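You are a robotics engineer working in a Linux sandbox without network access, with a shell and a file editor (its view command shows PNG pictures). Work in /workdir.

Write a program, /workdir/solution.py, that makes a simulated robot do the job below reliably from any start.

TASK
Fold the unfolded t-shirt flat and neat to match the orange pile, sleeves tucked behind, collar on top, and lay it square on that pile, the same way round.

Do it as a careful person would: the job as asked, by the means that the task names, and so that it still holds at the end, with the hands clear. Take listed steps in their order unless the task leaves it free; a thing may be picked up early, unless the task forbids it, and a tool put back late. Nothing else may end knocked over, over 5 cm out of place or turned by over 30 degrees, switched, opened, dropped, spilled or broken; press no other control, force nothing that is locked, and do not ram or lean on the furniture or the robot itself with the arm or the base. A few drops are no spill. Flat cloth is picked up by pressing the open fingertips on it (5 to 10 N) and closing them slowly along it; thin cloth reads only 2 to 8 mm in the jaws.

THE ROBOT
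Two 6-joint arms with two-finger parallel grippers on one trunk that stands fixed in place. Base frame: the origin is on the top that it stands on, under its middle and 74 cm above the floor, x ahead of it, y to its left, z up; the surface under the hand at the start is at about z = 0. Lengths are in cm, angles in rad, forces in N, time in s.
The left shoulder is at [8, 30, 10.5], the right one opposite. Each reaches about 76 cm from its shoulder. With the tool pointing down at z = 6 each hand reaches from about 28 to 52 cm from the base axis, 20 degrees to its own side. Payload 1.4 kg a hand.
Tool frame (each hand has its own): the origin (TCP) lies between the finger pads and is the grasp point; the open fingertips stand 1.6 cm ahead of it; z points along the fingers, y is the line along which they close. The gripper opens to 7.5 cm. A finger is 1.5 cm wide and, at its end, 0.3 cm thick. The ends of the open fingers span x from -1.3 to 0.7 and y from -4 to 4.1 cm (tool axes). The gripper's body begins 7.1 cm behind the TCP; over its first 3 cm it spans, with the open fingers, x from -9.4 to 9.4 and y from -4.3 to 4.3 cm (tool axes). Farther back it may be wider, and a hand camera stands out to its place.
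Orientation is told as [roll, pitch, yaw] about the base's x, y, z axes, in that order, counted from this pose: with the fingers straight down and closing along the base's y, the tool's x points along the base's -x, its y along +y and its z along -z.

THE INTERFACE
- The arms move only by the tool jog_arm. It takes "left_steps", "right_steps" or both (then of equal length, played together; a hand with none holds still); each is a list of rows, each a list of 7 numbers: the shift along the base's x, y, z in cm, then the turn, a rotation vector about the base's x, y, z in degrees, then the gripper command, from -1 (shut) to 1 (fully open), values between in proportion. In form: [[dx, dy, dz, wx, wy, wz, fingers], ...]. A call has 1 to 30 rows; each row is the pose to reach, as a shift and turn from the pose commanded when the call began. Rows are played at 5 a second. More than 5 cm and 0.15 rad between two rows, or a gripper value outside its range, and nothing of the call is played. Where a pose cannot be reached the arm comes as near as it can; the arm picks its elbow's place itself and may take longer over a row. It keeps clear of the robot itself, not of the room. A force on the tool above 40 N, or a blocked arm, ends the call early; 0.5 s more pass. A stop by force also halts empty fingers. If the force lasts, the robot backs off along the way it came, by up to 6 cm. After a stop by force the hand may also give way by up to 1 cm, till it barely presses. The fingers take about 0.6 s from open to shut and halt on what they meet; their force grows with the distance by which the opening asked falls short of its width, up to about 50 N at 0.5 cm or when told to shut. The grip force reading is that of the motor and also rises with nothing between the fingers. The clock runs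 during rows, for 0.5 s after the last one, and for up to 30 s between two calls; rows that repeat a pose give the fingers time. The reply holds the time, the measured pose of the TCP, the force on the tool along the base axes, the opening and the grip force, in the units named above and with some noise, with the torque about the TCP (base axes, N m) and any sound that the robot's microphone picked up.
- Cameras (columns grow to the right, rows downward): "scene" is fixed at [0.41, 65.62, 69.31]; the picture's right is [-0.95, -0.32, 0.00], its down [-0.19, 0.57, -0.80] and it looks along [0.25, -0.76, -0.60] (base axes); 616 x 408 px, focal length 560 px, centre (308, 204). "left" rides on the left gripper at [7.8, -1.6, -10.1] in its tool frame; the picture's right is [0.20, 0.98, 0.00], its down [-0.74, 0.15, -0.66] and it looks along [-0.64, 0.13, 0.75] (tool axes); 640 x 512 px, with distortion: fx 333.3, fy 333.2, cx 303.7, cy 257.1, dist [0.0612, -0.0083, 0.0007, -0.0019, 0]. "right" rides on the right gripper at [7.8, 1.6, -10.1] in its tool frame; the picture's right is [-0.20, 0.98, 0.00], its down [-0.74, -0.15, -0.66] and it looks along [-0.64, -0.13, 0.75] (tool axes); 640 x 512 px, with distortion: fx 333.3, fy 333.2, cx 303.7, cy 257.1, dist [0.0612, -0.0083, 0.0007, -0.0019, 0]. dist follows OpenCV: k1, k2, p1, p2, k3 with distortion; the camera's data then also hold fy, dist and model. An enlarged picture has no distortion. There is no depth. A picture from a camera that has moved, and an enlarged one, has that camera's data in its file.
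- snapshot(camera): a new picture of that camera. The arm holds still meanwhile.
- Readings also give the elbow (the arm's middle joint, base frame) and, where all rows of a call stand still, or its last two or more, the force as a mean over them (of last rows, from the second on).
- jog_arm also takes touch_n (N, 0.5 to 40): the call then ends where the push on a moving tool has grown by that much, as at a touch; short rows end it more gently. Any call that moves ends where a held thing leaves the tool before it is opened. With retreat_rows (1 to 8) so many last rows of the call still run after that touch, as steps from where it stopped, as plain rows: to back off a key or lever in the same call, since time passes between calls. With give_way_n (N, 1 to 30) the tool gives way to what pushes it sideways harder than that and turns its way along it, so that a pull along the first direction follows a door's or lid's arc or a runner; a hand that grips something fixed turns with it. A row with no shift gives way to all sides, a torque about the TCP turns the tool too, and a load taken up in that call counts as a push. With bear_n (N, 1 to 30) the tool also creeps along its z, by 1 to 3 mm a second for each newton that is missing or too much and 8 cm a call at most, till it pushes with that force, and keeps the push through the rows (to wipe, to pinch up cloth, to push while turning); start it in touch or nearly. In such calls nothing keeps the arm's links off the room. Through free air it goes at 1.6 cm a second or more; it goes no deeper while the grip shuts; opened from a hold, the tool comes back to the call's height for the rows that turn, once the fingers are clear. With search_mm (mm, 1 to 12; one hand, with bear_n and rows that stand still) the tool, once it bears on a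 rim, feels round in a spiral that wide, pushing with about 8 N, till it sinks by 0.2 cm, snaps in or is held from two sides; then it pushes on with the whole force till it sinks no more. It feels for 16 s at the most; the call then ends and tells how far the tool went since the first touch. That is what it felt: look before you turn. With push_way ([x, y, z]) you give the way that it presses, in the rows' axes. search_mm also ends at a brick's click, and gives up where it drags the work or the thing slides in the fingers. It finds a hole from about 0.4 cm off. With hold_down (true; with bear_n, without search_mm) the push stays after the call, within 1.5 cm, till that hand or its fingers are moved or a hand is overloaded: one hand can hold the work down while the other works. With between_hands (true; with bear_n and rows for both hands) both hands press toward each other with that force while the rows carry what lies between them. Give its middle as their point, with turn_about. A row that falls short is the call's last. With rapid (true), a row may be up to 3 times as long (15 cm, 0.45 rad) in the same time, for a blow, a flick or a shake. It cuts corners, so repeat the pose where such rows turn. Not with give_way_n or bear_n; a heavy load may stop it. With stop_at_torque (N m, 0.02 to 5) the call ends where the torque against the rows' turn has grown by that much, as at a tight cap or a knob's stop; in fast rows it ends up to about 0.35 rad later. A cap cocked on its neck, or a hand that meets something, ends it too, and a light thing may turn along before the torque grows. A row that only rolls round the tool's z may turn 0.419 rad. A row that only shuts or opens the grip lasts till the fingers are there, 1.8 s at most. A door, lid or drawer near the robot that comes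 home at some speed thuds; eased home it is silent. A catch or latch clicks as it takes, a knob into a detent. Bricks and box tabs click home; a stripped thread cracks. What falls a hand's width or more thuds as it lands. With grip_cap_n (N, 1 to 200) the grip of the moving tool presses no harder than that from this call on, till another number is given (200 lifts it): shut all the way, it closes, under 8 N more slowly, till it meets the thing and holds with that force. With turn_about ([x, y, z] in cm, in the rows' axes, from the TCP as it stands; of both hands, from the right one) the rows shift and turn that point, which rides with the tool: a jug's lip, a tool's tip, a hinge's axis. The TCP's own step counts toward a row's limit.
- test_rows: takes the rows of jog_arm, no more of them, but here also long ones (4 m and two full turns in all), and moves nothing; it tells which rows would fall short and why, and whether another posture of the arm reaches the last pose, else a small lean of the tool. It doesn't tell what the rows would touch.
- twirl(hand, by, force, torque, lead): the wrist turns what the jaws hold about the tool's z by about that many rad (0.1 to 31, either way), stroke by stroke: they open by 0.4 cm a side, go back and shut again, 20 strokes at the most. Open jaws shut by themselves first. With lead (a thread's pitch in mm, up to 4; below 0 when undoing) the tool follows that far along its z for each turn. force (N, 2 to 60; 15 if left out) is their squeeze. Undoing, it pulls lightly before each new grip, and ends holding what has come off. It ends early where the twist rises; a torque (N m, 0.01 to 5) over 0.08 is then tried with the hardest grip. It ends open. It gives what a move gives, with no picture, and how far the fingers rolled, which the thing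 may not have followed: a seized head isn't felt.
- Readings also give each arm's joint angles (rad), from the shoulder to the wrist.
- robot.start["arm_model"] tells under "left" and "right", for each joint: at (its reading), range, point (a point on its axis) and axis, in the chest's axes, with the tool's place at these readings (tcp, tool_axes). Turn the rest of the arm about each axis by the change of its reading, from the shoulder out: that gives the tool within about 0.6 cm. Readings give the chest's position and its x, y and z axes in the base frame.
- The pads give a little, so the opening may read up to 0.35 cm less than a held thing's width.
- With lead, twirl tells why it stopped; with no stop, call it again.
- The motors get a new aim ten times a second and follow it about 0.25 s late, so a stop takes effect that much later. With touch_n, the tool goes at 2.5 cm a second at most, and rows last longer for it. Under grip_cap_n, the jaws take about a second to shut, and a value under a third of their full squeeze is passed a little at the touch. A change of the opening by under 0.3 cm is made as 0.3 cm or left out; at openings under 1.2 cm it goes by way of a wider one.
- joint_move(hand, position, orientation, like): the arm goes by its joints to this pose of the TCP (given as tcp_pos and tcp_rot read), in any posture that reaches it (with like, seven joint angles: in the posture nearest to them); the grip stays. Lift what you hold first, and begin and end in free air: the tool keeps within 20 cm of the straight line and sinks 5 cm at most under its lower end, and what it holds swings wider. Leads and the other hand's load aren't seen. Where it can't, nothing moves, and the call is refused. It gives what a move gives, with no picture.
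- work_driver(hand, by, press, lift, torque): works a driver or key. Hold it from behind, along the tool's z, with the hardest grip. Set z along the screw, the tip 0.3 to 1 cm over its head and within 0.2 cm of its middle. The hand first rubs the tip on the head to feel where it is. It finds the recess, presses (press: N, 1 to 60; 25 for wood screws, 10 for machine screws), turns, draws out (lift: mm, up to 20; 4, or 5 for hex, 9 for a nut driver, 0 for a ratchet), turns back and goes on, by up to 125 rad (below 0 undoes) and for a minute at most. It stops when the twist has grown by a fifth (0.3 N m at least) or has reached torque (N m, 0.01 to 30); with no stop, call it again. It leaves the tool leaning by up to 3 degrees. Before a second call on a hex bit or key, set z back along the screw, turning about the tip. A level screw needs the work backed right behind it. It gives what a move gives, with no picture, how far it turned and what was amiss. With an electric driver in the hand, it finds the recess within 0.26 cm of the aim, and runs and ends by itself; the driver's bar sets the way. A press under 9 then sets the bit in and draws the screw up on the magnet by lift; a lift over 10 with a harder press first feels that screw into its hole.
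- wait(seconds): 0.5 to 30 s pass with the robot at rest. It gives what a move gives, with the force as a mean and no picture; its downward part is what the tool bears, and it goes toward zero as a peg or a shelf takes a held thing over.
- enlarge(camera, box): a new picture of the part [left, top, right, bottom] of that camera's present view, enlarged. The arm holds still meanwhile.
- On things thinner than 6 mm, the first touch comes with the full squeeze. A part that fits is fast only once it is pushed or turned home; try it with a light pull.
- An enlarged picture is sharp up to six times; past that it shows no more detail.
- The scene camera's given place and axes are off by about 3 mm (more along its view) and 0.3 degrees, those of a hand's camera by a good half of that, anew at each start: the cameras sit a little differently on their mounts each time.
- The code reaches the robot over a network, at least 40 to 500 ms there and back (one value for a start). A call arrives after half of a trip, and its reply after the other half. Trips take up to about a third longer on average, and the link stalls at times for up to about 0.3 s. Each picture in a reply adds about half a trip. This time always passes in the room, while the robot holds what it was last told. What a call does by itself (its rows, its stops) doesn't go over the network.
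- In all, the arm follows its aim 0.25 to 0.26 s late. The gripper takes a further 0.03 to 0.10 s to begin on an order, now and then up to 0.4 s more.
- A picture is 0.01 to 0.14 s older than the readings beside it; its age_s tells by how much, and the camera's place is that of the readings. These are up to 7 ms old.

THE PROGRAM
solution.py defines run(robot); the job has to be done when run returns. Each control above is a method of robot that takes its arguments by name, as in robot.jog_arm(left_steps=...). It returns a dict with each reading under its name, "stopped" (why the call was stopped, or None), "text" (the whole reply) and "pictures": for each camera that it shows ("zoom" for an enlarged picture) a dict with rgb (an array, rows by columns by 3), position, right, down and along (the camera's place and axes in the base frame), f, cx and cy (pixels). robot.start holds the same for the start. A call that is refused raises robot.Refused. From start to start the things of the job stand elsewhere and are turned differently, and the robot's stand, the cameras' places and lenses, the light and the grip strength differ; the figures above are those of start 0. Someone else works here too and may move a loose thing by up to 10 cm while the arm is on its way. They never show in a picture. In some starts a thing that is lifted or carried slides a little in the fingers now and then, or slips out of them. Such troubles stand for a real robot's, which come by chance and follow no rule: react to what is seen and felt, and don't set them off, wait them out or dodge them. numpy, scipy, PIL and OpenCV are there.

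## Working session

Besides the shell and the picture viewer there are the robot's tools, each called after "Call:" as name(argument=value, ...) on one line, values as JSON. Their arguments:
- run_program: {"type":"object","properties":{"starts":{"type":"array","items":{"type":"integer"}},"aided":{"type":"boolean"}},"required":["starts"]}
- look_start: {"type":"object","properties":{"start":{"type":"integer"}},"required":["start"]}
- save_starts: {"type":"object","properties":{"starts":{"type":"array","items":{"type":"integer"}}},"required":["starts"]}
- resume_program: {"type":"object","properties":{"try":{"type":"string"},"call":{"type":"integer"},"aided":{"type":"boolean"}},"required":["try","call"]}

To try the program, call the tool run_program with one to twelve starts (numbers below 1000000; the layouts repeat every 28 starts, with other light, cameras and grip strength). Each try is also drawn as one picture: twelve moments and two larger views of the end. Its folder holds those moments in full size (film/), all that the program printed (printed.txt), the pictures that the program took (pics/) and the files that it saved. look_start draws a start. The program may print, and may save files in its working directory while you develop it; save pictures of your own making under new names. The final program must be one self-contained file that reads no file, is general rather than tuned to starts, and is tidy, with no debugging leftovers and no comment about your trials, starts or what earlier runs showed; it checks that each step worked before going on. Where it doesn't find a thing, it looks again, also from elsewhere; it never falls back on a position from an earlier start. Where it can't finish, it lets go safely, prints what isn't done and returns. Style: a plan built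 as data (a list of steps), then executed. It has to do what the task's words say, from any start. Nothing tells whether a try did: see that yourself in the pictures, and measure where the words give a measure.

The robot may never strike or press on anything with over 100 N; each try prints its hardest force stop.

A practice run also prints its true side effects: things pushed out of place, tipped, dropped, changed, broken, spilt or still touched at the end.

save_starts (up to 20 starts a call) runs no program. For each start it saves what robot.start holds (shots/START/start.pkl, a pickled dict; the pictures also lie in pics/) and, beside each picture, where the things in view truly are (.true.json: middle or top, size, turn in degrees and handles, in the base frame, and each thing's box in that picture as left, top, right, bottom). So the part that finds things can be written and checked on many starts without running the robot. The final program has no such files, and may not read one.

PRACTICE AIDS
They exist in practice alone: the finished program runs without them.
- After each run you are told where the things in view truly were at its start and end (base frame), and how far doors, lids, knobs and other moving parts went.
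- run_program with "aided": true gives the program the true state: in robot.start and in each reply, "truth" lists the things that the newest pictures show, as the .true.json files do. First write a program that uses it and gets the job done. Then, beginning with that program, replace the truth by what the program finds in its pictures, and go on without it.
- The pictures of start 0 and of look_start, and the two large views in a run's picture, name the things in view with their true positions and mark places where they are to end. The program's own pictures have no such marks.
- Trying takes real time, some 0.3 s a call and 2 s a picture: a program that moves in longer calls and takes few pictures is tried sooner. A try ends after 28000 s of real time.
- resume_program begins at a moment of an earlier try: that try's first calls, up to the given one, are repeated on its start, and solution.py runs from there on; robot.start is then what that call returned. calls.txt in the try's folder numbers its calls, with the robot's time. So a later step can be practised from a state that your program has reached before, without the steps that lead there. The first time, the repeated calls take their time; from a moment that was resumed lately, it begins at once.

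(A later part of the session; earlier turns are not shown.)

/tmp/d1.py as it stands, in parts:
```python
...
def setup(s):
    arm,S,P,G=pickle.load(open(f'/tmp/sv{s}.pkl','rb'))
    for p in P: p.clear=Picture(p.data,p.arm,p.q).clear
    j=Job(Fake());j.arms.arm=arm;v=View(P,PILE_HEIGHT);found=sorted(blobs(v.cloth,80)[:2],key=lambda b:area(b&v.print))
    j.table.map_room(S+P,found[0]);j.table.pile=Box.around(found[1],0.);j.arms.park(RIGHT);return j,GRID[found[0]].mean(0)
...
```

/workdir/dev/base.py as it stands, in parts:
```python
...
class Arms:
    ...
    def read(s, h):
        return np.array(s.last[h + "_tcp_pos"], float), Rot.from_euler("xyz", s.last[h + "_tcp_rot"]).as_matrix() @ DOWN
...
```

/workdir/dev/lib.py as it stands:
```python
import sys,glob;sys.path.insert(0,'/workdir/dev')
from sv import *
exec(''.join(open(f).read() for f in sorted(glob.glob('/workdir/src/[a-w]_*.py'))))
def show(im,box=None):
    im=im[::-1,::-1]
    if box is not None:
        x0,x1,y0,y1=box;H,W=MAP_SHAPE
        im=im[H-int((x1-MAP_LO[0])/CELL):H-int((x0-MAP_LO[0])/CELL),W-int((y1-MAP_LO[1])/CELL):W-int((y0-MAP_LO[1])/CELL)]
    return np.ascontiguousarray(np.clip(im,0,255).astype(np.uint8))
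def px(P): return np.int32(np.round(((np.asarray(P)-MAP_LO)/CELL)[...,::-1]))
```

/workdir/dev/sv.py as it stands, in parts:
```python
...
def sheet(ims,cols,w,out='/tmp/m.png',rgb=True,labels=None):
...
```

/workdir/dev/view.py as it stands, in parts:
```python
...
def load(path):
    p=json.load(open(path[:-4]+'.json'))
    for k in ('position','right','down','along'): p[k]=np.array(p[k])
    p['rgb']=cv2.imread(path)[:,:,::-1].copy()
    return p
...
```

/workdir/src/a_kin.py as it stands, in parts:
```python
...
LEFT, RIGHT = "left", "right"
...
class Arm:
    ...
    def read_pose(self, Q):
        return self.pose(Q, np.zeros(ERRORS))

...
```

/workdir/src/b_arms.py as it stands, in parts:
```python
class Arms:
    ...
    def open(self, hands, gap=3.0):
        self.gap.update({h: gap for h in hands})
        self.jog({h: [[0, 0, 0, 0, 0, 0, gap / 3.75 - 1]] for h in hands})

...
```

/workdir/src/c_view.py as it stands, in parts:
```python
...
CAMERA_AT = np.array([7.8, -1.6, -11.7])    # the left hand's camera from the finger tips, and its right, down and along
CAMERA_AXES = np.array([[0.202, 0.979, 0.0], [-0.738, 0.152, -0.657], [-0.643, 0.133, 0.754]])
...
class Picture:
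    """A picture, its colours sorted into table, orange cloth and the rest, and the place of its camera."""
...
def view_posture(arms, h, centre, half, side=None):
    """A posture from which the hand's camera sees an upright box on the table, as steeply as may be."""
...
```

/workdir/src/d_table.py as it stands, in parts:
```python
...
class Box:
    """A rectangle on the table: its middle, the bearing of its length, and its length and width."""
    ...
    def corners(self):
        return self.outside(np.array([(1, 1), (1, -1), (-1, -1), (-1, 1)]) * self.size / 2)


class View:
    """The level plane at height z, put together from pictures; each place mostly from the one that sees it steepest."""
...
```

Call:
run_program(starts=[27,0,1,2,3,5,7,8,9,10,16,24], aided=true)

```text
start 27: the program ran to its end; ended at 125 s after 49 calls; force stops 0; side effects: none; picture: runs/041_start27/film.png
truly, at the start (base frame, cm): orange t-shirt middle [20.2, -8.1, 3.9], its own corners (two of the hem, then the upper outer ends) [[21.4, -2.8, 0.5], [22.0, -9.3, 0.6], [23.6, -16.1, 0.5], [15.0, -2.1, 0.5]], the middle of its top edge [21.6, -13.5, 4.5], 17% lying open; red napkin middle [43.3, -31.1, 2.0], its own corners [[35.5, -36.4, 2.3], [51.3, -37.0, 0.7], [51.2, -24.7, 0.5], [35.8, -24.8, 1.0]], 24% lying open; napkin tub middle [43.3, -24.5, 3.0], turned -90.0 degrees; green napkin middle [43.4, -17.8, 2.0], its own corners [[36.3, -26.6, 0.6], [50.9, -25.8, 0.6], [51.2, -12.2, 0.7], [35.4, -12.8, 0.5]], 27% lying open; laundry tub middle [20.6, -8.0, 3.5], turned -81.0 degrees
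truly, at the end (base frame, cm): orange t-shirt middle [20.2, -8.1, 3.9], its own corners (two of the hem, then the upper outer ends) [[21.4, -2.8, 0.5], [22.0, -9.3, 0.6], [23.6, -16.1, 0.5], [15.0, -2.1, 0.5]], the middle of its top edge [21.6, -13.5, 4.5], 17% lying open; red napkin middle [43.3, -31.1, 2.0], its own corners [[35.5, -36.4, 2.3], [51.3, -37.0, 0.7], [51.2, -24.7, 0.5], [35.8, -24.8, 1.0]], 24% lying open; napkin tub middle [43.3, -24.5, 3.0], turned -90.0 degrees; green napkin middle [43.4, -17.8, 2.0], its own corners [[36.3, -26.6, 0.6], [50.9, -25.8, 0.6], [51.2, -12.2, 0.7], [35.4, -12.8, 0.5]], 27% lying open; folded orange t-shirt middle [19.0, 69.3, 3.1], turned -87.0 degrees; folded orange t-shirt middle [20.1, 69.8, 1.0], turned -90.0 degrees; laundry tub middle [20.6, -8.0, 3.5], turned -81.0 degrees
TROUBLE a folded shirt is not where it was

start 0: the program ran to its end; ended at 139 s after 49 calls; force stops 0; side effects: none; picture: runs/041_start0/film.png
truly, at the start (base frame, cm): orange t-shirt middle [20.2, 0.0, 3.9], its own corners (two of the hem, then the upper outer ends) [[22.7, 4.9, 0.5], [21.7, -1.6, 0.6], [21.6, -8.6, 0.5], [16.6, 7.1, 0.5]], the middle of its top edge [20.4, -5.5, 4.5], 17% lying open; red napkin middle [43.3, -31.1, 2.0], its own corners [[35.5, -36.4, 2.3], [51.3, -37.0, 0.7], [51.2, -24.7, 0.5], [35.8, -24.8, 1.0]], 24% lying open; napkin tub middle [43.3, -24.5, 3.0], turned -90.0 degrees; green napkin middle [43.4, -17.8, 2.0], its own corners [[36.3, -26.6, 0.6], [50.9, -25.8, 0.6], [51.2, -12.2, 0.7], [35.4, -12.8, 0.5]], 27% lying open; laundry tub middle [20.7, 0.0, 3.5], turned -95.0 degrees
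truly, at the end (base frame, cm): red napkin middle [43.3, -31.1, 2.0], its own corners [[35.5, -36.4, 2.3], [51.3, -37.0, 0.7], [51.2, -24.7, 0.5], [35.8, -24.8, 1.0]], 24% lying open; napkin tub middle [43.3, -24.5, 3.0], turned -90.0 degrees; folded orange t-shirt middle [18.3, 64.5, 3.1], turned -98.0 degrees; folded orange t-shirt middle [19.3, 64.1, 1.0], turned -101.0 degrees; green napkin middle [43.4, -17.8, 2.0], its own corners [[36.3, -26.6, 0.6], [50.9, -25.8, 0.6], [51.2, -12.2, 0.7], [35.4, -12.8, 0.5]], 27% lying open; laundry tub middle [20.7, 0.0, 3.5], turned -95.0 degrees
TROUBLE a folded shirt is not where it was

start 1: the program ran to its end; ended at 126 s after 49 calls; force stops 0; side effects: none; picture: runs/041_start1/film.png
truly, at the start (base frame, cm): orange t-shirt middle [21.1, -11.1, 3.9], its own corners (two of the hem, then the upper outer ends) [[24.1, -6.5, 0.5], [22.4, -12.8, 0.6], [21.4, -19.7, 0.5], [18.4, -3.6, 0.5]], the middle of its top edge [20.5, -16.6, 4.5], 17% lying open; green napkin middle [43.4, -27.8, 2.0], its own corners [[36.3, -36.6, 0.6], [50.9, -35.8, 0.6], [51.2, -22.2, 0.7], [35.4, -22.8, 0.5]], 27% lying open; napkin tub middle [43.3, -34.5, 3.0], turned -90.0 degrees; red napkin middle [43.3, -41.1, 2.0], its own corners [[35.5, -46.4, 2.3], [51.3, -47.0, 0.7], [51.2, -34.7, 0.5], [35.8, -34.8, 1.0]], 24% lying open; laundry tub middle [21.6, -11.1, 3.5], turned -102.0 degrees
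truly, at the end (base frame, cm): orange t-shirt middle [21.1, -11.1, 3.9], its own corners (two of the hem, then the upper outer ends) [[24.1, -6.5, 0.5], [22.4, -12.8, 0.6], [21.4, -19.7, 0.5], [18.4, -3.6, 0.5]], the middle of its top edge [20.5, -16.6, 4.5], 17% lying open; napkin tub middle [43.3, -34.5, 3.0], turned -90.0 degrees; red napkin middle [43.3, -41.1, 2.0], its own corners [[35.5, -46.4, 2.3], [51.3, -47.0, 0.7], [51.2, -34.7, 0.5], [35.8, -34.8, 1.0]], 24% lying open; green napkin middle [43.4, -27.8, 2.0], its own corners [[36.3, -36.6, 0.6], [50.9, -35.8, 0.6], [51.2, -22.2, 0.7], [35.4, -22.8, 0.5]], 27% lying open; folded orange t-shirt middle [18.8, 63.7, 3.1], turned -92.0 degrees; folded orange t-shirt middle [19.8, 63.8, 1.0], turned -95.0 degrees; laundry tub middle [21.6, -11.1, 3.5], turned -102.0 degrees
TROUBLE a folded shirt is not where it was

start 2: the program ran to its end; ended at 142 s after 49 calls; force stops 0; side effects: none; picture: runs/041_start2/film.png
truly, at the start (base frame, cm): orange t-shirt middle [21.1, -25.0, 3.9], its own corners (two of the hem, then the upper outer ends) [[23.8, -20.2, 0.5], [22.6, -26.6, 0.6], [22.3, -33.6, 0.5], [17.8, -17.8, 0.5]], the middle of its top edge [21.2, -30.5, 4.5], 17% lying open; green napkin middle [43.4, -37.8, 2.0], its own corners [[36.3, -46.6, 0.6], [50.9, -45.8, 0.6], [51.2, -32.2, 0.7], [35.4, -32.8, 0.5]], 27% lying open; napkin tub middle [43.3, -44.5, 3.0], turned -90.0 degrees; laundry tub middle [21.7, -25.0, 3.5], turned -96.0 degrees; red napkin middle [43.3, -51.1, 2.0], its own corners [[35.5, -56.4, 2.3], [51.3, -57.0, 0.7], [51.2, -44.7, 0.5], [35.8, -44.8, 1.0]], 24% lying open; towel tub middle [43.3, 67.5, 3.0], turned -90.0 degrees; blue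 tea towel middle [43.7, 67.7, 2.0], its own corners [[51.2, 58.5, 1.2], [47.4, 78.1, 0.5], [35.8, 77.5, 2.2], [35.4, 58.4, 4.4]], 25% lying open
truly, at the end (base frame, cm): orange t-shirt middle [21.1, -25.0, 3.9], its own corners (two of the hem, then the upper outer ends) [[23.8, -20.2, 0.5], [22.6, -26.6, 0.6], [22.3, -33.6, 0.5], [17.8, -17.8, 0.5]], the middle of its top edge [21.2, -30.5, 4.5], 17% lying open; folded orange t-shirt middle [18.6, 51.6, 3.1], turned -93.0 degrees; folded orange t-shirt middle [19.6, 51.6, 1.0], turned -96.0 degrees; green napkin middle [43.4, -37.8, 2.0], its own corners [[36.3, -46.6, 0.6], [50.9, -45.8, 0.6], [51.2, -32.2, 0.7], [35.4, -32.8, 0.5]], 27% lying open; laundry tub middle [21.7, -25.0, 3.5], turned -96.0 degrees; napkin tub middle [43.3, -44.5, 3.0], turned -90.0 degrees; red napkin middle [43.3, -51.1, 2.0], its own corners [[35.5, -56.4, 2.3], [51.3, -57.0, 0.7], [51.2, -44.7, 0.5], [35.8, -44.8, 1.0]], 24% lying open; towel tub middle [43.3, 67.5, 3.0], turned -90.0 degrees; blue tea towel middle [43.7, 67.7, 2.0], its own corners [[51.2, 58.5, 1.2], [47.4, 78.1, 0.5], [35.8, 77.5, 2.2], [35.4, 58.4, 4.4]], 25% lying open
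TROUBLE a folded shirt is not where it was

start 3: the program ran to its end; ended at 128 s after 49 calls; force stops 0; side effects: none; picture: runs/041_start3/film.png
truly, at the start (base frame, cm): orange t-shirt middle [18.7, -3.0, 3.9], its own corners (two of the hem, then the upper outer ends) [[22.4, 1.0, 0.5], [19.7, -4.9, 0.6], [17.7, -11.6, 0.5], [17.1, 4.8, 0.5]], the middle of its top edge [17.3, -8.4, 4.5], 18% lying open; red napkin middle [43.3, -31.1, 2.0], its own corners [[35.5, -36.4, 2.3], [51.3, -37.0, 0.7], [51.2, -24.7, 0.5], [35.8, -24.8, 1.0]], 24% lying open; napkin tub middle [43.3, -24.5, 3.0], turned -90.0 degrees; green napkin middle [43.4, -17.8, 2.0], its own corners [[36.3, -26.6, 0.6], [50.9, -25.8, 0.6], [51.2, -12.2, 0.7], [35.4, -12.8, 0.5]], 27% lying open; laundry tub middle [19.2, -3.1, 3.5], turned -110.0 degrees
truly, at the end (base frame, cm): orange t-shirt middle [18.7, -3.0, 3.9], its own corners (two of the hem, then the upper outer ends) [[22.4, 1.0, 0.5], [19.7, -4.9, 0.6], [17.7, -11.6, 0.5], [17.1, 4.8, 0.5]], the middle of its top edge [17.3, -8.4, 4.5], 18% lying open; red napkin middle [43.3, -31.1, 2.0], its own corners [[35.5, -36.4, 2.3], [51.3, -37.0, 0.7], [51.2, -24.7, 0.5], [35.8, -24.8, 1.0]], 24% lying open; napkin tub middle [43.3, -24.5, 3.0], turned -90.0 degrees; folded orange t-shirt middle [22.0, 61.4, 3.1], turned -85.0 degrees; green napkin middle [43.4, -17.8, 2.0], its own corners [[36.3, -26.6, 0.6], [50.9, -25.8, 0.6], [51.2, -12.2, 0.7], [35.4, -12.8, 0.5]], 27% lying open; folded orange t-shirt middle [23.3, 62.2, 1.0], turned -88.0 degrees; laundry tub middle [19.2, -3.1, 3.5], turned -110.0 degrees
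TROUBLE a folded shirt is not where it was

start 5: the program ran to its end; ended at 127 s after 49 calls; force stops 0; side effects: none; picture: runs/041_start5/film.png
truly, at the start (base frame, cm): orange t-shirt middle [21.3, -21.5, 3.9], its own corners (two of the hem, then the upper outer ends) [[23.2, -16.3, 0.5], [22.9, -22.9, 0.6], [23.6, -29.8, 0.5], [17.0, -14.8, 0.5]], the middle of its top edge [22.0, -26.9, 4.5], 17% lying open; green napkin middle [43.4, -37.8, 2.0], its own corners [[36.3, -46.6, 0.6], [50.9, -45.8, 0.6], [51.2, -32.2, 0.7], [35.4, -32.8, 0.5]], 27% lying open; napkin tub middle [43.3, -44.5, 3.0], turned -90.0 degrees; folded orange t-shirt middle [26.3, 40.1, 3.1], turned -86.0 degrees; folded orange t-shirt middle [27.5, 40.7, 1.0], turned -89.0 degrees; laundry tub middle [21.8, -21.4, 3.5], turned -89.0 degrees; red napkin middle [43.3, -51.1, 2.0], its own corners [[35.5, -56.4, 2.3], [51.3, -57.0, 0.7], [51.2, -44.7, 0.5], [35.8, -44.8, 1.0]], 24% lying open; towel tub middle [43.3, 67.5, 3.0], turned -90.0 degrees; blue tea towel middle [43.7, 67.7, 2.0], its own corners [[51.2, 58.5, 1.2], [47.4, 78.1, 0.5], [35.8, 77.5, 2.2], [35.4, 58.4, 4.4]], 25% lying open
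truly, at the end (base frame, cm): orange t-shirt middle [21.3, -21.5, 3.9], its own corners (two of the hem, then the upper outer ends) [[23.2, -16.3, 0.5], [22.9, -22.9, 0.6], [23.6, -29.8, 0.5], [17.0, -14.8, 0.5]], the middle of its top edge [22.0, -26.9, 4.5], 17% lying open; folded orange t-shirt middle [26.3, 40.1, 3.1], turned -86.0 degrees; folded orange t-shirt middle [27.5, 40.7, 1.0], turned -89.0 degrees; green napkin middle [43.4, -37.8, 2.0], its own corners [[36.3, -46.6, 0.6], [50.9, -45.8, 0.6], [51.2, -32.2, 0.7], [35.4, -32.8, 0.5]], 27% lying open; napkin tub middle [43.3, -44.5, 3.0], turned -90.0 degrees; laundry tub middle [21.8, -21.4, 3.5], turned -89.0 degrees; red napkin middle [43.3, -51.1, 2.0], its own corners [[35.5, -56.4, 2.3], [51.3, -57.0, 0.7], [51.2, -44.7, 0.5], [35.8, -44.8, 1.0]], 24% lying open; towel tub middle [43.3, 67.5, 3.0], turned -90.0 degrees; blue tea towel middle [43.7, 67.7, 2.0], its own corners [[51.2, 58.5, 1.2], [47.4, 78.1, 0.5], [35.8, 77.5, 2.2], [35.4, 58.4, 4.4]], 25% lying open
TROUBLE a folded shirt is not where it was

start 7: the program ran to its end; ended at 141 s after 49 calls; force stops 0; side effects: none; picture: runs/041_start7/film.png
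truly, at the start (base frame, cm): orange t-shirt middle [23.1, -17.2, 3.9], its own corners (two of the hem, then the upper outer ends) [[25.7, -12.3, 0.5], [24.6, -18.8, 0.6], [24.3, -25.8, 0.5], [19.7, -10.0, 0.5]], the middle of its top edge [23.2, -22.7, 4.5], 17% lying open; green napkin middle [43.4, -27.8, 2.0], its own corners [[36.3, -36.6, 0.6], [50.9, -35.8, 0.6], [51.2, -22.2, 0.7], [35.4, -22.8, 0.5]], 27% lying open; napkin tub middle [43.3, -34.5, 3.0], turned -90.0 degrees; red napkin middle [43.3, -41.1, 2.0], its own corners [[35.5, -46.4, 2.3], [51.3, -47.0, 0.7], [51.2, -34.7, 0.5], [35.8, -34.8, 1.0]], 24% lying open; laundry tub middle [23.6, -17.1, 3.5], turned -96.0 degrees; folded orange t-shirt middle [21.9, 50.7, 3.1], turned -72.0 degrees; folded orange t-shirt middle [22.9, 51.8, 1.0], turned -75.0 degrees
truly, at the end (base frame, cm): orange t-shirt middle [23.1, -17.2, 3.9], its own corners (two of the hem, then the upper outer ends) [[25.7, -12.3, 0.5], [24.6, -18.8, 0.6], [24.3, -25.8, 0.5], [19.7, -10.0, 0.5]], the middle of its top edge [23.2, -22.7, 4.5], 17% lying open; folded orange t-shirt middle [21.9, 50.7, 3.1], turned -72.0 degrees; folded orange t-shirt middle [22.9, 51.8, 1.0], turned -75.0 degrees; napkin tub middle [43.3, -34.5, 3.0], turned -90.0 degrees; red napkin middle [43.3, -41.1, 2.0], its own corners [[35.5, -46.4, 2.3], [51.3, -47.0, 0.7], [51.2, -34.7, 0.5], [35.8, -34.8, 1.0]], 24% lying open; green napkin middle [43.4, -27.8, 2.0], its own corners [[36.3, -36.6, 0.6], [50.9, -35.8, 0.6], [51.2, -22.2, 0.7], [35.4, -22.8, 0.5]], 27% lying open; laundry tub middle [23.6, -17.1, 3.5], turned -96.0 degrees; towel tub middle [43.3, 77.5, 3.0], turned -90.0 degrees; blue tea towel middle [43.7, 77.7, 2.0], its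 own corners [[51.2, 68.5, 1.2], [47.4, 88.1, 0.5], [35.8, 87.5, 2.2], [35.4, 68.4, 4.4]], 25% lying open
TROUBLE a folded shirt is not where it was

start 8: the program ran to its end; ended at 150 s after 49 calls; force stops 0; side effects: none; picture: runs/041_start8/film.png
truly, at the start (base frame, cm): orange t-shirt middle [19.2, -1.1, 3.9], its own corners (two of the hem, then the upper outer ends) [[20.5, 4.3, 0.5], [21.1, -2.2, 0.6], [22.6, -9.0, 0.5], [14.1, 5.0, 0.5]], the middle of its top edge [20.7, -6.4, 4.5], 17% lying open; red napkin middle [43.3, -31.1, 2.0], its own corners [[35.5, -36.4, 2.3], [51.3, -37.0, 0.7], [51.2, -24.7, 0.5], [35.8, -24.8, 1.0]], 24% lying open; napkin tub middle [43.3, -24.5, 3.0], turned -90.0 degrees; green napkin middle [43.4, -17.8, 2.0], its own corners [[36.3, -26.6, 0.6], [50.9, -25.8, 0.6], [51.2, -12.2, 0.7], [35.4, -12.8, 0.5]], 27% lying open; laundry tub middle [19.7, -0.9, 3.5], turned -81.0 degrees
truly, at the end (base frame, cm): orange t-shirt middle [19.2, -1.1, 3.9], its own corners (two of the hem, then the upper outer ends) [[20.5, 4.3, 0.5], [21.1, -2.2, 0.6], [22.6, -9.0, 0.5], [14.1, 5.0, 0.5]], the middle of its top edge [20.7, -6.4, 4.5], 17% lying open; red napkin middle [43.3, -31.1, 2.0], its own corners [[35.5, -36.4, 2.3], [51.3, -37.0, 0.7], [51.2, -24.7, 0.5], [35.8, -24.8, 1.0]], 24% lying open; napkin tub middle [43.3, -24.5, 3.0], turned -90.0 degrees; green napkin middle [43.4, -17.8, 2.0], its own corners [[36.3, -26.6, 0.6], [50.9, -25.8, 0.6], [51.2, -12.2, 0.7], [35.4, -12.8, 0.5]], 27% lying open; folded orange t-shirt middle [18.2, 73.9, 3.1], turned -88.0 degrees; folded orange t-shirt middle [19.2, 74.4, 1.0], turned -91.0 degrees; laundry tub middle [19.7, -0.9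, 3.5], turned -81.0 degrees
TROUBLE a folded shirt is not where it was

start 9: the program ran to its end; ended at 127 s after 49 calls; force stops 0; side effects: none; picture: runs/041_start9/film.png
truly, at the start (base frame, cm): orange t-shirt middle [20.4, -12.6, 3.9], its own corners (two of the hem, then the upper outer ends) [[22.9, -7.7, 0.5], [21.9, -14.1, 0.6], [21.8, -21.1, 0.5], [16.8, -5.5, 0.5]], the middle of its top edge [20.6, -18.1, 4.5], 17% lying open; green napkin middle [43.4, -27.8, 2.0], its own corners [[36.3, -36.6, 0.6], [50.9, -35.8, 0.6], [51.2, -22.2, 0.7], [35.4, -22.8, 0.5]], 27% lying open; napkin tub middle [43.3, -34.5, 3.0], turned -90.0 degrees; red napkin middle [43.3, -41.1, 2.0], its own corners [[35.5, -46.4, 2.3], [51.3, -47.0, 0.7], [51.2, -34.7, 0.5], [35.8, -34.8, 1.0]], 24% lying open; laundry tub middle [20.9, -12.5, 3.5], turned -95.0 degrees
truly, at the end (base frame, cm): orange t-shirt middle [20.4, -12.6, 3.9], its own corners (two of the hem, then the upper outer ends) [[22.9, -7.7, 0.5], [21.9, -14.1, 0.6], [21.8, -21.1, 0.5], [16.8, -5.5, 0.5]], the middle of its top edge [20.6, -18.1, 4.5], 17% lying open; folded orange t-shirt middle [19.4, 52.8, 3.1], turned -104.0 degrees; folded orange t-shirt middle [20.4, 52.7, 1.0], turned -107.0 degrees; napkin tub middle [43.3, -34.5, 3.0], turned -90.0 degrees; red napkin middle [43.3, -41.1, 2.0], its own corners [[35.5, -46.4, 2.3], [51.3, -47.0, 0.7], [51.2, -34.7, 0.5], [35.8, -34.8, 1.0]], 24% lying open; green napkin middle [43.4, -27.8, 2.0], its own corners [[36.3, -36.6, 0.6], [50.9, -35.8, 0.6], [51.2, -22.2, 0.7], [35.4, -22.8, 0.5]], 27% lying open; laundry tub middle [20.9, -12.5, 3.5], turned -95.0 degrees; towel tub middle [43.3, 77.5, 3.0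], turned -90.0 degrees; blue tea towel middle [43.7, 77.7, 2.0], its own corners [[51.2, 68.5, 1.2], [47.4, 88.1, 0.5], [35.8, 87.5, 2.2], [35.4, 68.4, 4.4]], 25% lying open
TROUBLE a folded shirt is not where it was

start 10: the program ran to its end; ended at 129 s after 49 calls; force stops 0; side effects: none; picture: runs/041_start10/film.png
truly, at the start (base frame, cm): orange t-shirt middle [18.8, -2.4, 3.9], its own corners (two of the hem, then the upper outer ends) [[19.4, 3.1, 0.5], [20.7, -3.4, 0.6], [23.0, -10.0, 0.5], [13.0, 3.1, 0.5]], the middle of its top edge [20.7, -7.6, 4.5], 17% lying open; red napkin middle [43.3, -31.1, 2.0], its own corners [[35.5, -36.4, 2.3], [51.3, -37.0, 0.7], [51.2, -24.7, 0.5], [35.8, -24.8, 1.0]], 24% lying open; napkin tub middle [43.3, -24.5, 3.0], turned -90.0 degrees; green napkin middle [43.4, -17.8, 2.0], its own corners [[36.3, -26.6, 0.6], [50.9, -25.8, 0.6], [51.2, -12.2, 0.7], [35.4, -12.8, 0.5]], 27% lying open; laundry tub middle [19.2, -2.2, 3.5], turned -75.0 degrees
truly, at the end (base frame, cm): orange t-shirt middle [18.8, -2.4, 3.9], its own corners (two of the hem, then the upper outer ends) [[19.4, 3.1, 0.5], [20.7, -3.4, 0.6], [23.0, -10.0, 0.5], [13.0, 3.1, 0.5]], the middle of its top edge [20.7, -7.6, 4.5], 17% lying open; red napkin middle [43.3, -31.1, 2.0], its own corners [[35.5, -36.4, 2.3], [51.3, -37.0, 0.7], [51.2, -24.7, 0.5], [35.8, -24.8, 1.0]], 24% lying open; napkin tub middle [43.3, -24.5, 3.0], turned -90.0 degrees; green napkin middle [43.4, -17.8, 2.0], its own corners [[36.3, -26.6, 0.6], [50.9, -25.8, 0.6], [51.2, -12.2, 0.7], [35.4, -12.8, 0.5]], 27% lying open; folded orange t-shirt middle [28.4, 61.7, 3.1], turned -112.0 degrees; folded orange t-shirt middle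 [29.3, 62.1, 1.0], turned -115.0 degrees; laundry tub middle [19.2, -2.2, 3.5], turned -75.0 degrees
TROUBLE a folded shirt is not where it was

start 16: the program ran to its end; ended at 136 s after 49 calls; force stops 0; side effects: none; picture: runs/041_start16/film.png
truly, at the start (base frame, cm): orange t-shirt middle [22.8, -19.7, 3.9], its own corners (two of the hem, then the upper outer ends) [[24.3, -14.4, 0.5], [24.5, -20.9, 0.6], [25.7, -27.8, 0.5], [18.0, -13.3, 0.5]], the middle of its top edge [23.9, -25.0, 4.5], 17% lying open; green napkin middle [43.4, -37.8, 2.0], its own corners [[36.3, -46.6, 0.6], [50.9, -45.8, 0.6], [51.2, -32.2, 0.7], [35.4, -32.8, 0.5]], 27% lying open; napkin tub middle [43.3, -44.5, 3.0], turned -90.0 degrees; folded orange t-shirt middle [26.0, 42.2, 3.1], turned -93.0 degrees; folded orange t-shirt middle [27.0, 42.2, 1.0], turned -96.0 degrees; laundry tub middle [23.3, -19.5, 3.5], turned -84.0 degrees; red napkin middle [43.3, -51.1, 2.0], its own corners [[35.5, -56.4, 2.3], [51.3, -57.0, 0.7], [51.2, -44.7, 0.5], [35.8, -44.8, 1.0]], 24% lying open; towel tub middle [43.3, 67.5, 3.0], turned -90.0 degrees; blue tea towel middle [43.7, 67.7, 2.0], its own corners [[51.2, 58.5, 1.2], [47.4, 78.1, 0.5], [35.8, 77.5, 2.2], [35.4, 58.4, 4.4]], 25% lying open
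truly, at the end (base frame, cm): orange t-shirt middle [22.8, -19.7, 3.9], its own corners (two of the hem, then the upper outer ends) [[24.3, -14.4, 0.5], [24.5, -20.9, 0.6], [25.7, -27.8, 0.5], [18.0, -13.3, 0.5]], the middle of its top edge [23.9, -25.0, 4.5], 17% lying open; folded orange t-shirt middle [26.0, 42.2, 3.1], turned -93.0 degrees; folded orange t-shirt middle [27.0, 42.2, 1.0], turned -96.0 degrees; green napkin middle [43.4, -37.8, 2.0], its own corners [[36.3, -46.6, 0.6], [50.9, -45.8, 0.6], [51.2, -32.2, 0.7], [35.4, -32.8, 0.5]], 27% lying open; napkin tub middle [43.3, -44.5, 3.0], turned -90.0 degrees; laundry tub middle [23.3, -19.5, 3.5], turned -84.0 degrees; red napkin middle [43.3, -51.1, 2.0], its own corners [[35.5, -56.4, 2.3], [51.3, -57.0, 0.7], [51.2, -44.7, 0.5], [35.8, -44.8, 1.0]], 24% lying open; towel tub middle [43.3, 67.5, 3.0], turned -90.0 degrees; blue tea towel middle [43.7, 67.7, 2.0], its own corners [[51.2, 58.5, 1.2], [47.4, 78.1, 0.5], [35.8, 77.5, 2.2], [35.4, 58.4, 4.4]], 25% lying open
TROUBLE a folded shirt is not where it was

start 24: the program ran to its end; ended at 137 s after 49 calls; force stops 0; side effects: none; picture: runs/041_start24/film.png
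truly, at the start (base frame, cm): orange t-shirt middle [21.0, -25.3, 3.9], its own corners (two of the hem, then the upper outer ends) [[22.6, -20.0, 0.5], [22.8, -26.6, 0.6], [23.9, -33.5, 0.5], [16.2, -19.0, 0.5]], the middle of its top edge [22.2, -30.7, 4.5], 17% lying open; green napkin middle [43.4, -37.8, 2.0], its own corners [[36.3, -46.6, 0.6], [50.9, -45.8, 0.6], [51.2, -32.2, 0.7], [35.4, -32.8, 0.5]], 27% lying open; napkin tub middle [43.3, -44.5, 3.0], turned -90.0 degrees; laundry tub middle [21.5, -25.2, 3.5], turned -84.0 degrees; red napkin middle [43.3, -51.1, 2.0], its own corners [[35.5, -56.4, 2.3], [51.3, -57.0, 0.7], [51.2, -44.7, 0.5], [35.8, -44.8, 1.0]], 24% lying open; folded orange t-shirt middle [19.0, 53.4, 3.1], turned -91.0 degrees; folded orange t-shirt middle [20.0, 53.6, 1.0], turned -93.0 degrees; towel tub middle [43.3, 67.5, 3.0], turned -90.0 degrees; blue tea towel middle [43.7, 67.7, 2.0], its own corners [[51.2, 58.5, 1.2], [47.4, 78.1, 0.5], [35.8, 77.5, 2.2], [35.4, 58.4, 4.4]], 25% lying open
truly, at the end (base frame, cm): orange t-shirt middle [21.0, -25.3, 3.9], its own corners (two of the hem, then the upper outer ends) [[22.6, -20.0, 0.5], [22.8, -26.6, 0.6], [23.9, -33.5, 0.5], [16.2, -19.0, 0.5]], the middle of its top edge [22.2, -30.7, 4.5], 17% lying open; folded orange t-shirt middle [19.0, 53.4, 3.1], turned -91.0 degrees; folded orange t-shirt middle [20.0, 53.6, 1.0], turned -93.0 degrees; green napkin middle [43.4, -37.8, 2.0], its own corners [[36.3, -46.6, 0.6], [50.9, -45.8, 0.6], [51.2, -32.2, 0.7], [35.4, -32.8, 0.5]], 27% lying open; laundry tub middle [21.5, -25.2, 3.5], turned -84.0 degrees; napkin tub middle [43.3, -44.5, 3.0], turned -90.0 degrees; red napkin middle [43.3, -51.1, 2.0], its own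 corners [[35.5, -56.4, 2.3], [51.3, -57.0, 0.7], [51.2, -44.7, 0.5], [35.8, -44.8, 1.0]], 24% lying open; towel tub middle [43.3, 67.5, 3.0], turned -90.0 degrees
TROUBLE a folded shirt is not where it was
```

```bash
cd /workdir; tail -22 runs/041_start0/log.txt | cut -c1-150 | grep -v '>>' | head -14; cat > /tmp/d2.py <<'E'
exec(open('/tmp/d1.py').read().split("if __name__")[0])
j,heap=setup(0);a=j.arms
d=pickle.load(open('/workdir/shots/0/start.pkl','rb'))['pictures']['left']
def fakepic(q,h=LEFT):
    tip,R=a.arm[h].read_pose(q);ax=CAMERA_AXES@R.T
    return Picture(dict(d,position=tip+R@CAMERA_AT,right=ax[0],down=ax[1],along=ax[2]),a.arm[h],q)
if __name__=='__main__':
  ims=[]
  for c,hf in (((18,65),(15,16)),((26,41),(15,16)),((19,73),(15,16)),((46,22),(14,32)),((36,25),(13,30)),((58,25),(12,32)),((46,28),(24,26)),((20,-24),(14,16)),((42,25),(14,14))):
    q=view_posture(a,LEFT,np.array(c,float),np.array(hf,float));p=fakepic(q);print(c,q.round(1),p.eye.round())
    im=View([p]).seen[...,None]*np.array([90,90,90.]);cv2.polylines(im,[px(Box(c,0,np.array(hf)*2).corners())],True,(255,0,0),2);cv2.circle(im,tuple(px(p.eye[:2])),6,(0,255,0),-1);ims.append(show(im))
  sheet(ims,3,500)
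E
python3 /tmp/d2.py
```

```text
   align True [-0.1  0.1 -0.3] eye [16. 52. 46.]
t=129.6 real 2/2.6 l tip [10.5 58.2 33.9] err [ 0.1 -0.1  0. ] q [ 1.66 -0.33  1.42  1.46 -0.25  1.66] F [1.4, 0.9, 2.3] gap 7.5 0.1
   align True [-0.   0.1 -0.3] eye [15. 53. 46.]
t=132.3 real 2/2.7 l tip [15.9 58.3 34.3] err [-0.2  0.1  0.1] q [ 1.5  -0.28  1.4   1.45 -0.32  1.81] F [0.1, -1.1, 0.7] gap 7.5 0.1
   align True [-0.   0.2 -0.3] eye [19. 53. 47.]
t=135.2 real 2/2.9 l tip [ 7.3 59.  38.3] err [ 0.   0.  -0.1] q [ 1.8  -0.35  1.35  1.45 -0.33  1.9 ] F [-0.8, 1.3, 1.1] gap 7.5 0.1
   align True [-0.2  0.1 -0.2] eye [11. 54. 50.]
t=138.2 real 2/3.0 l tip [14.1 56.9 28.7] err [ 0. -0. -0.] q [ 1.52 -0.35  1.6   1.45 -0.25  1.87] F [1.0, 0.8, 2.5] gap 7.5 0.1
   align True [ 0.1  0.1 -0.4] eye [18. 54. 42.]
Traceback (most recent call last):
  File "solution.py", line 891, in run
    heap=T.survey();save_state(j);log('pile',T.pile.middle,T.pile.heading,T.pile.size,TRUTH)
  File "solution.py", line 711, in survey
    self.find_pile()
(18, 65) [ 1.6 -0.3  1.5  1.4 -0.3  1.7] [16. 52. 46.]
(26, 41) [ 1.  -0.4  1.7  1.4 -0.3  1.9] [29. 44. 39.]
(19, 73) [ 1.8 -0.4  1.4  1.4 -0.4  1.9] [12. 55. 49.]
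(46, 22) [-1.4 -0.3  2.   1.4  0.9 -2. ] [21. 10. 37.]
(36, 25) [ 0.9 -0.3  1.9  1.4 -0.6  2. ] [30. 42. 36.]
(58, 25) [ 1.  -0.3  1.6  1.4 -0.8  2. ] [28. 44. 47.]
(46, 28) [ 0.7 -0.3  1.5  1.4 -0.6  2. ] [29. 36. 50.]
(20, -24) [-0.5 -0.2  1.2  1.4 -0.6  2. ] [20.  8. 55.]
(42, 25) [ 0.4 -0.3  1.4  1.4 -0.3  1.9] [31. 27. 47.]
```

View /tmp/m.png

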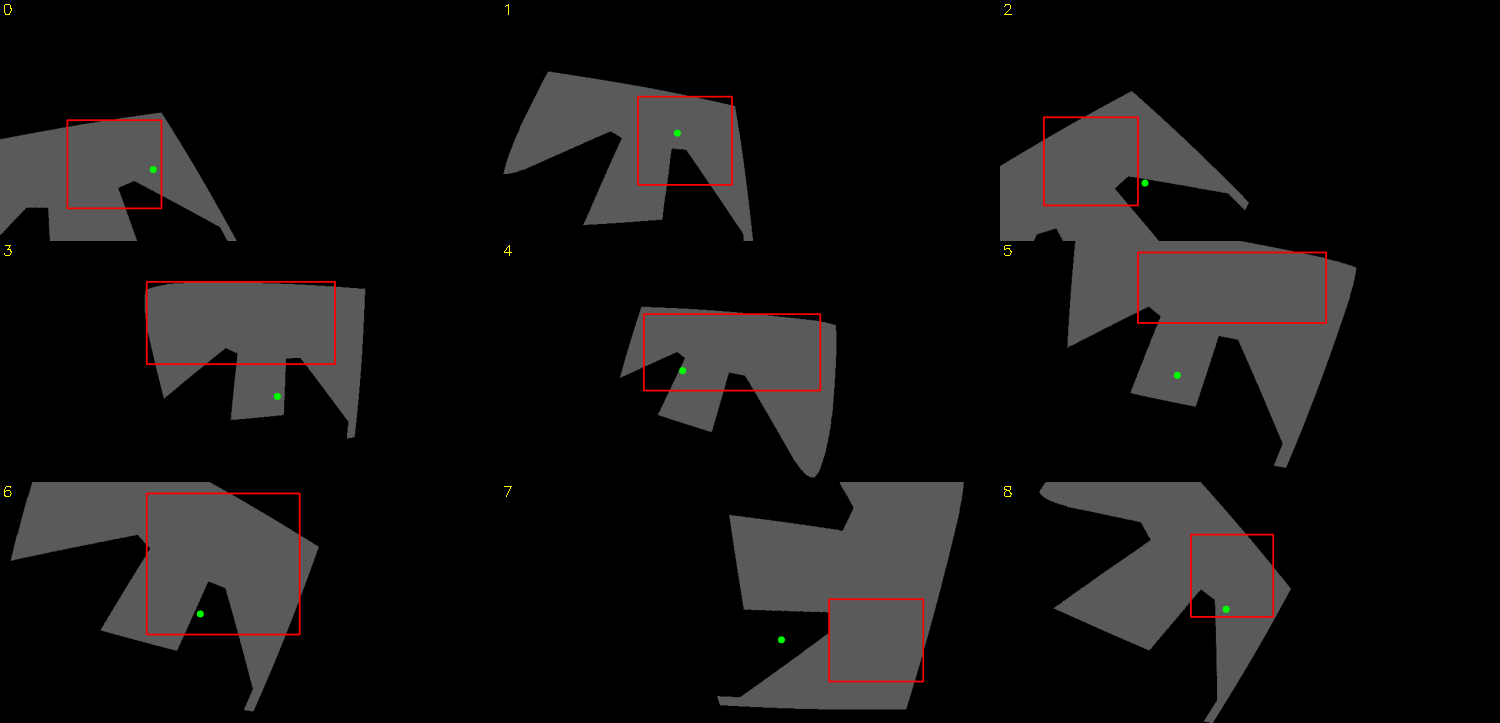

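```bash
cd /workdir; cat > /tmp/r4.py <<'E'
import cv2,numpy as np
F=np.array([(-0.05,-0.21),(0.05,-0.2),(0.17,0.0),(0.38,0.25),(0.4,0.37),(0.62,0.39),(0.8,0.9),(-0.7,0.9),(-0.56,0.41),(-0.41,0.4),(-0.39,0.17),(-0.18,-0.02)])
ims=[]
for f,s in (('runs/014_start27/pics/093_left.png',1),('runs/014_start27/pics/094_right.png',-1)):
    m=cv2.imread(f);cv2.polylines(m,[np.int32(F*[s,1]*333.3+[303.7,257.1])],True,(0,255,0));ims.append(m)
cv2.imwrite('/tmp/m.png',np.hstack(ims))
E
python3 /tmp/r4.py
```

```text
(no output)
```

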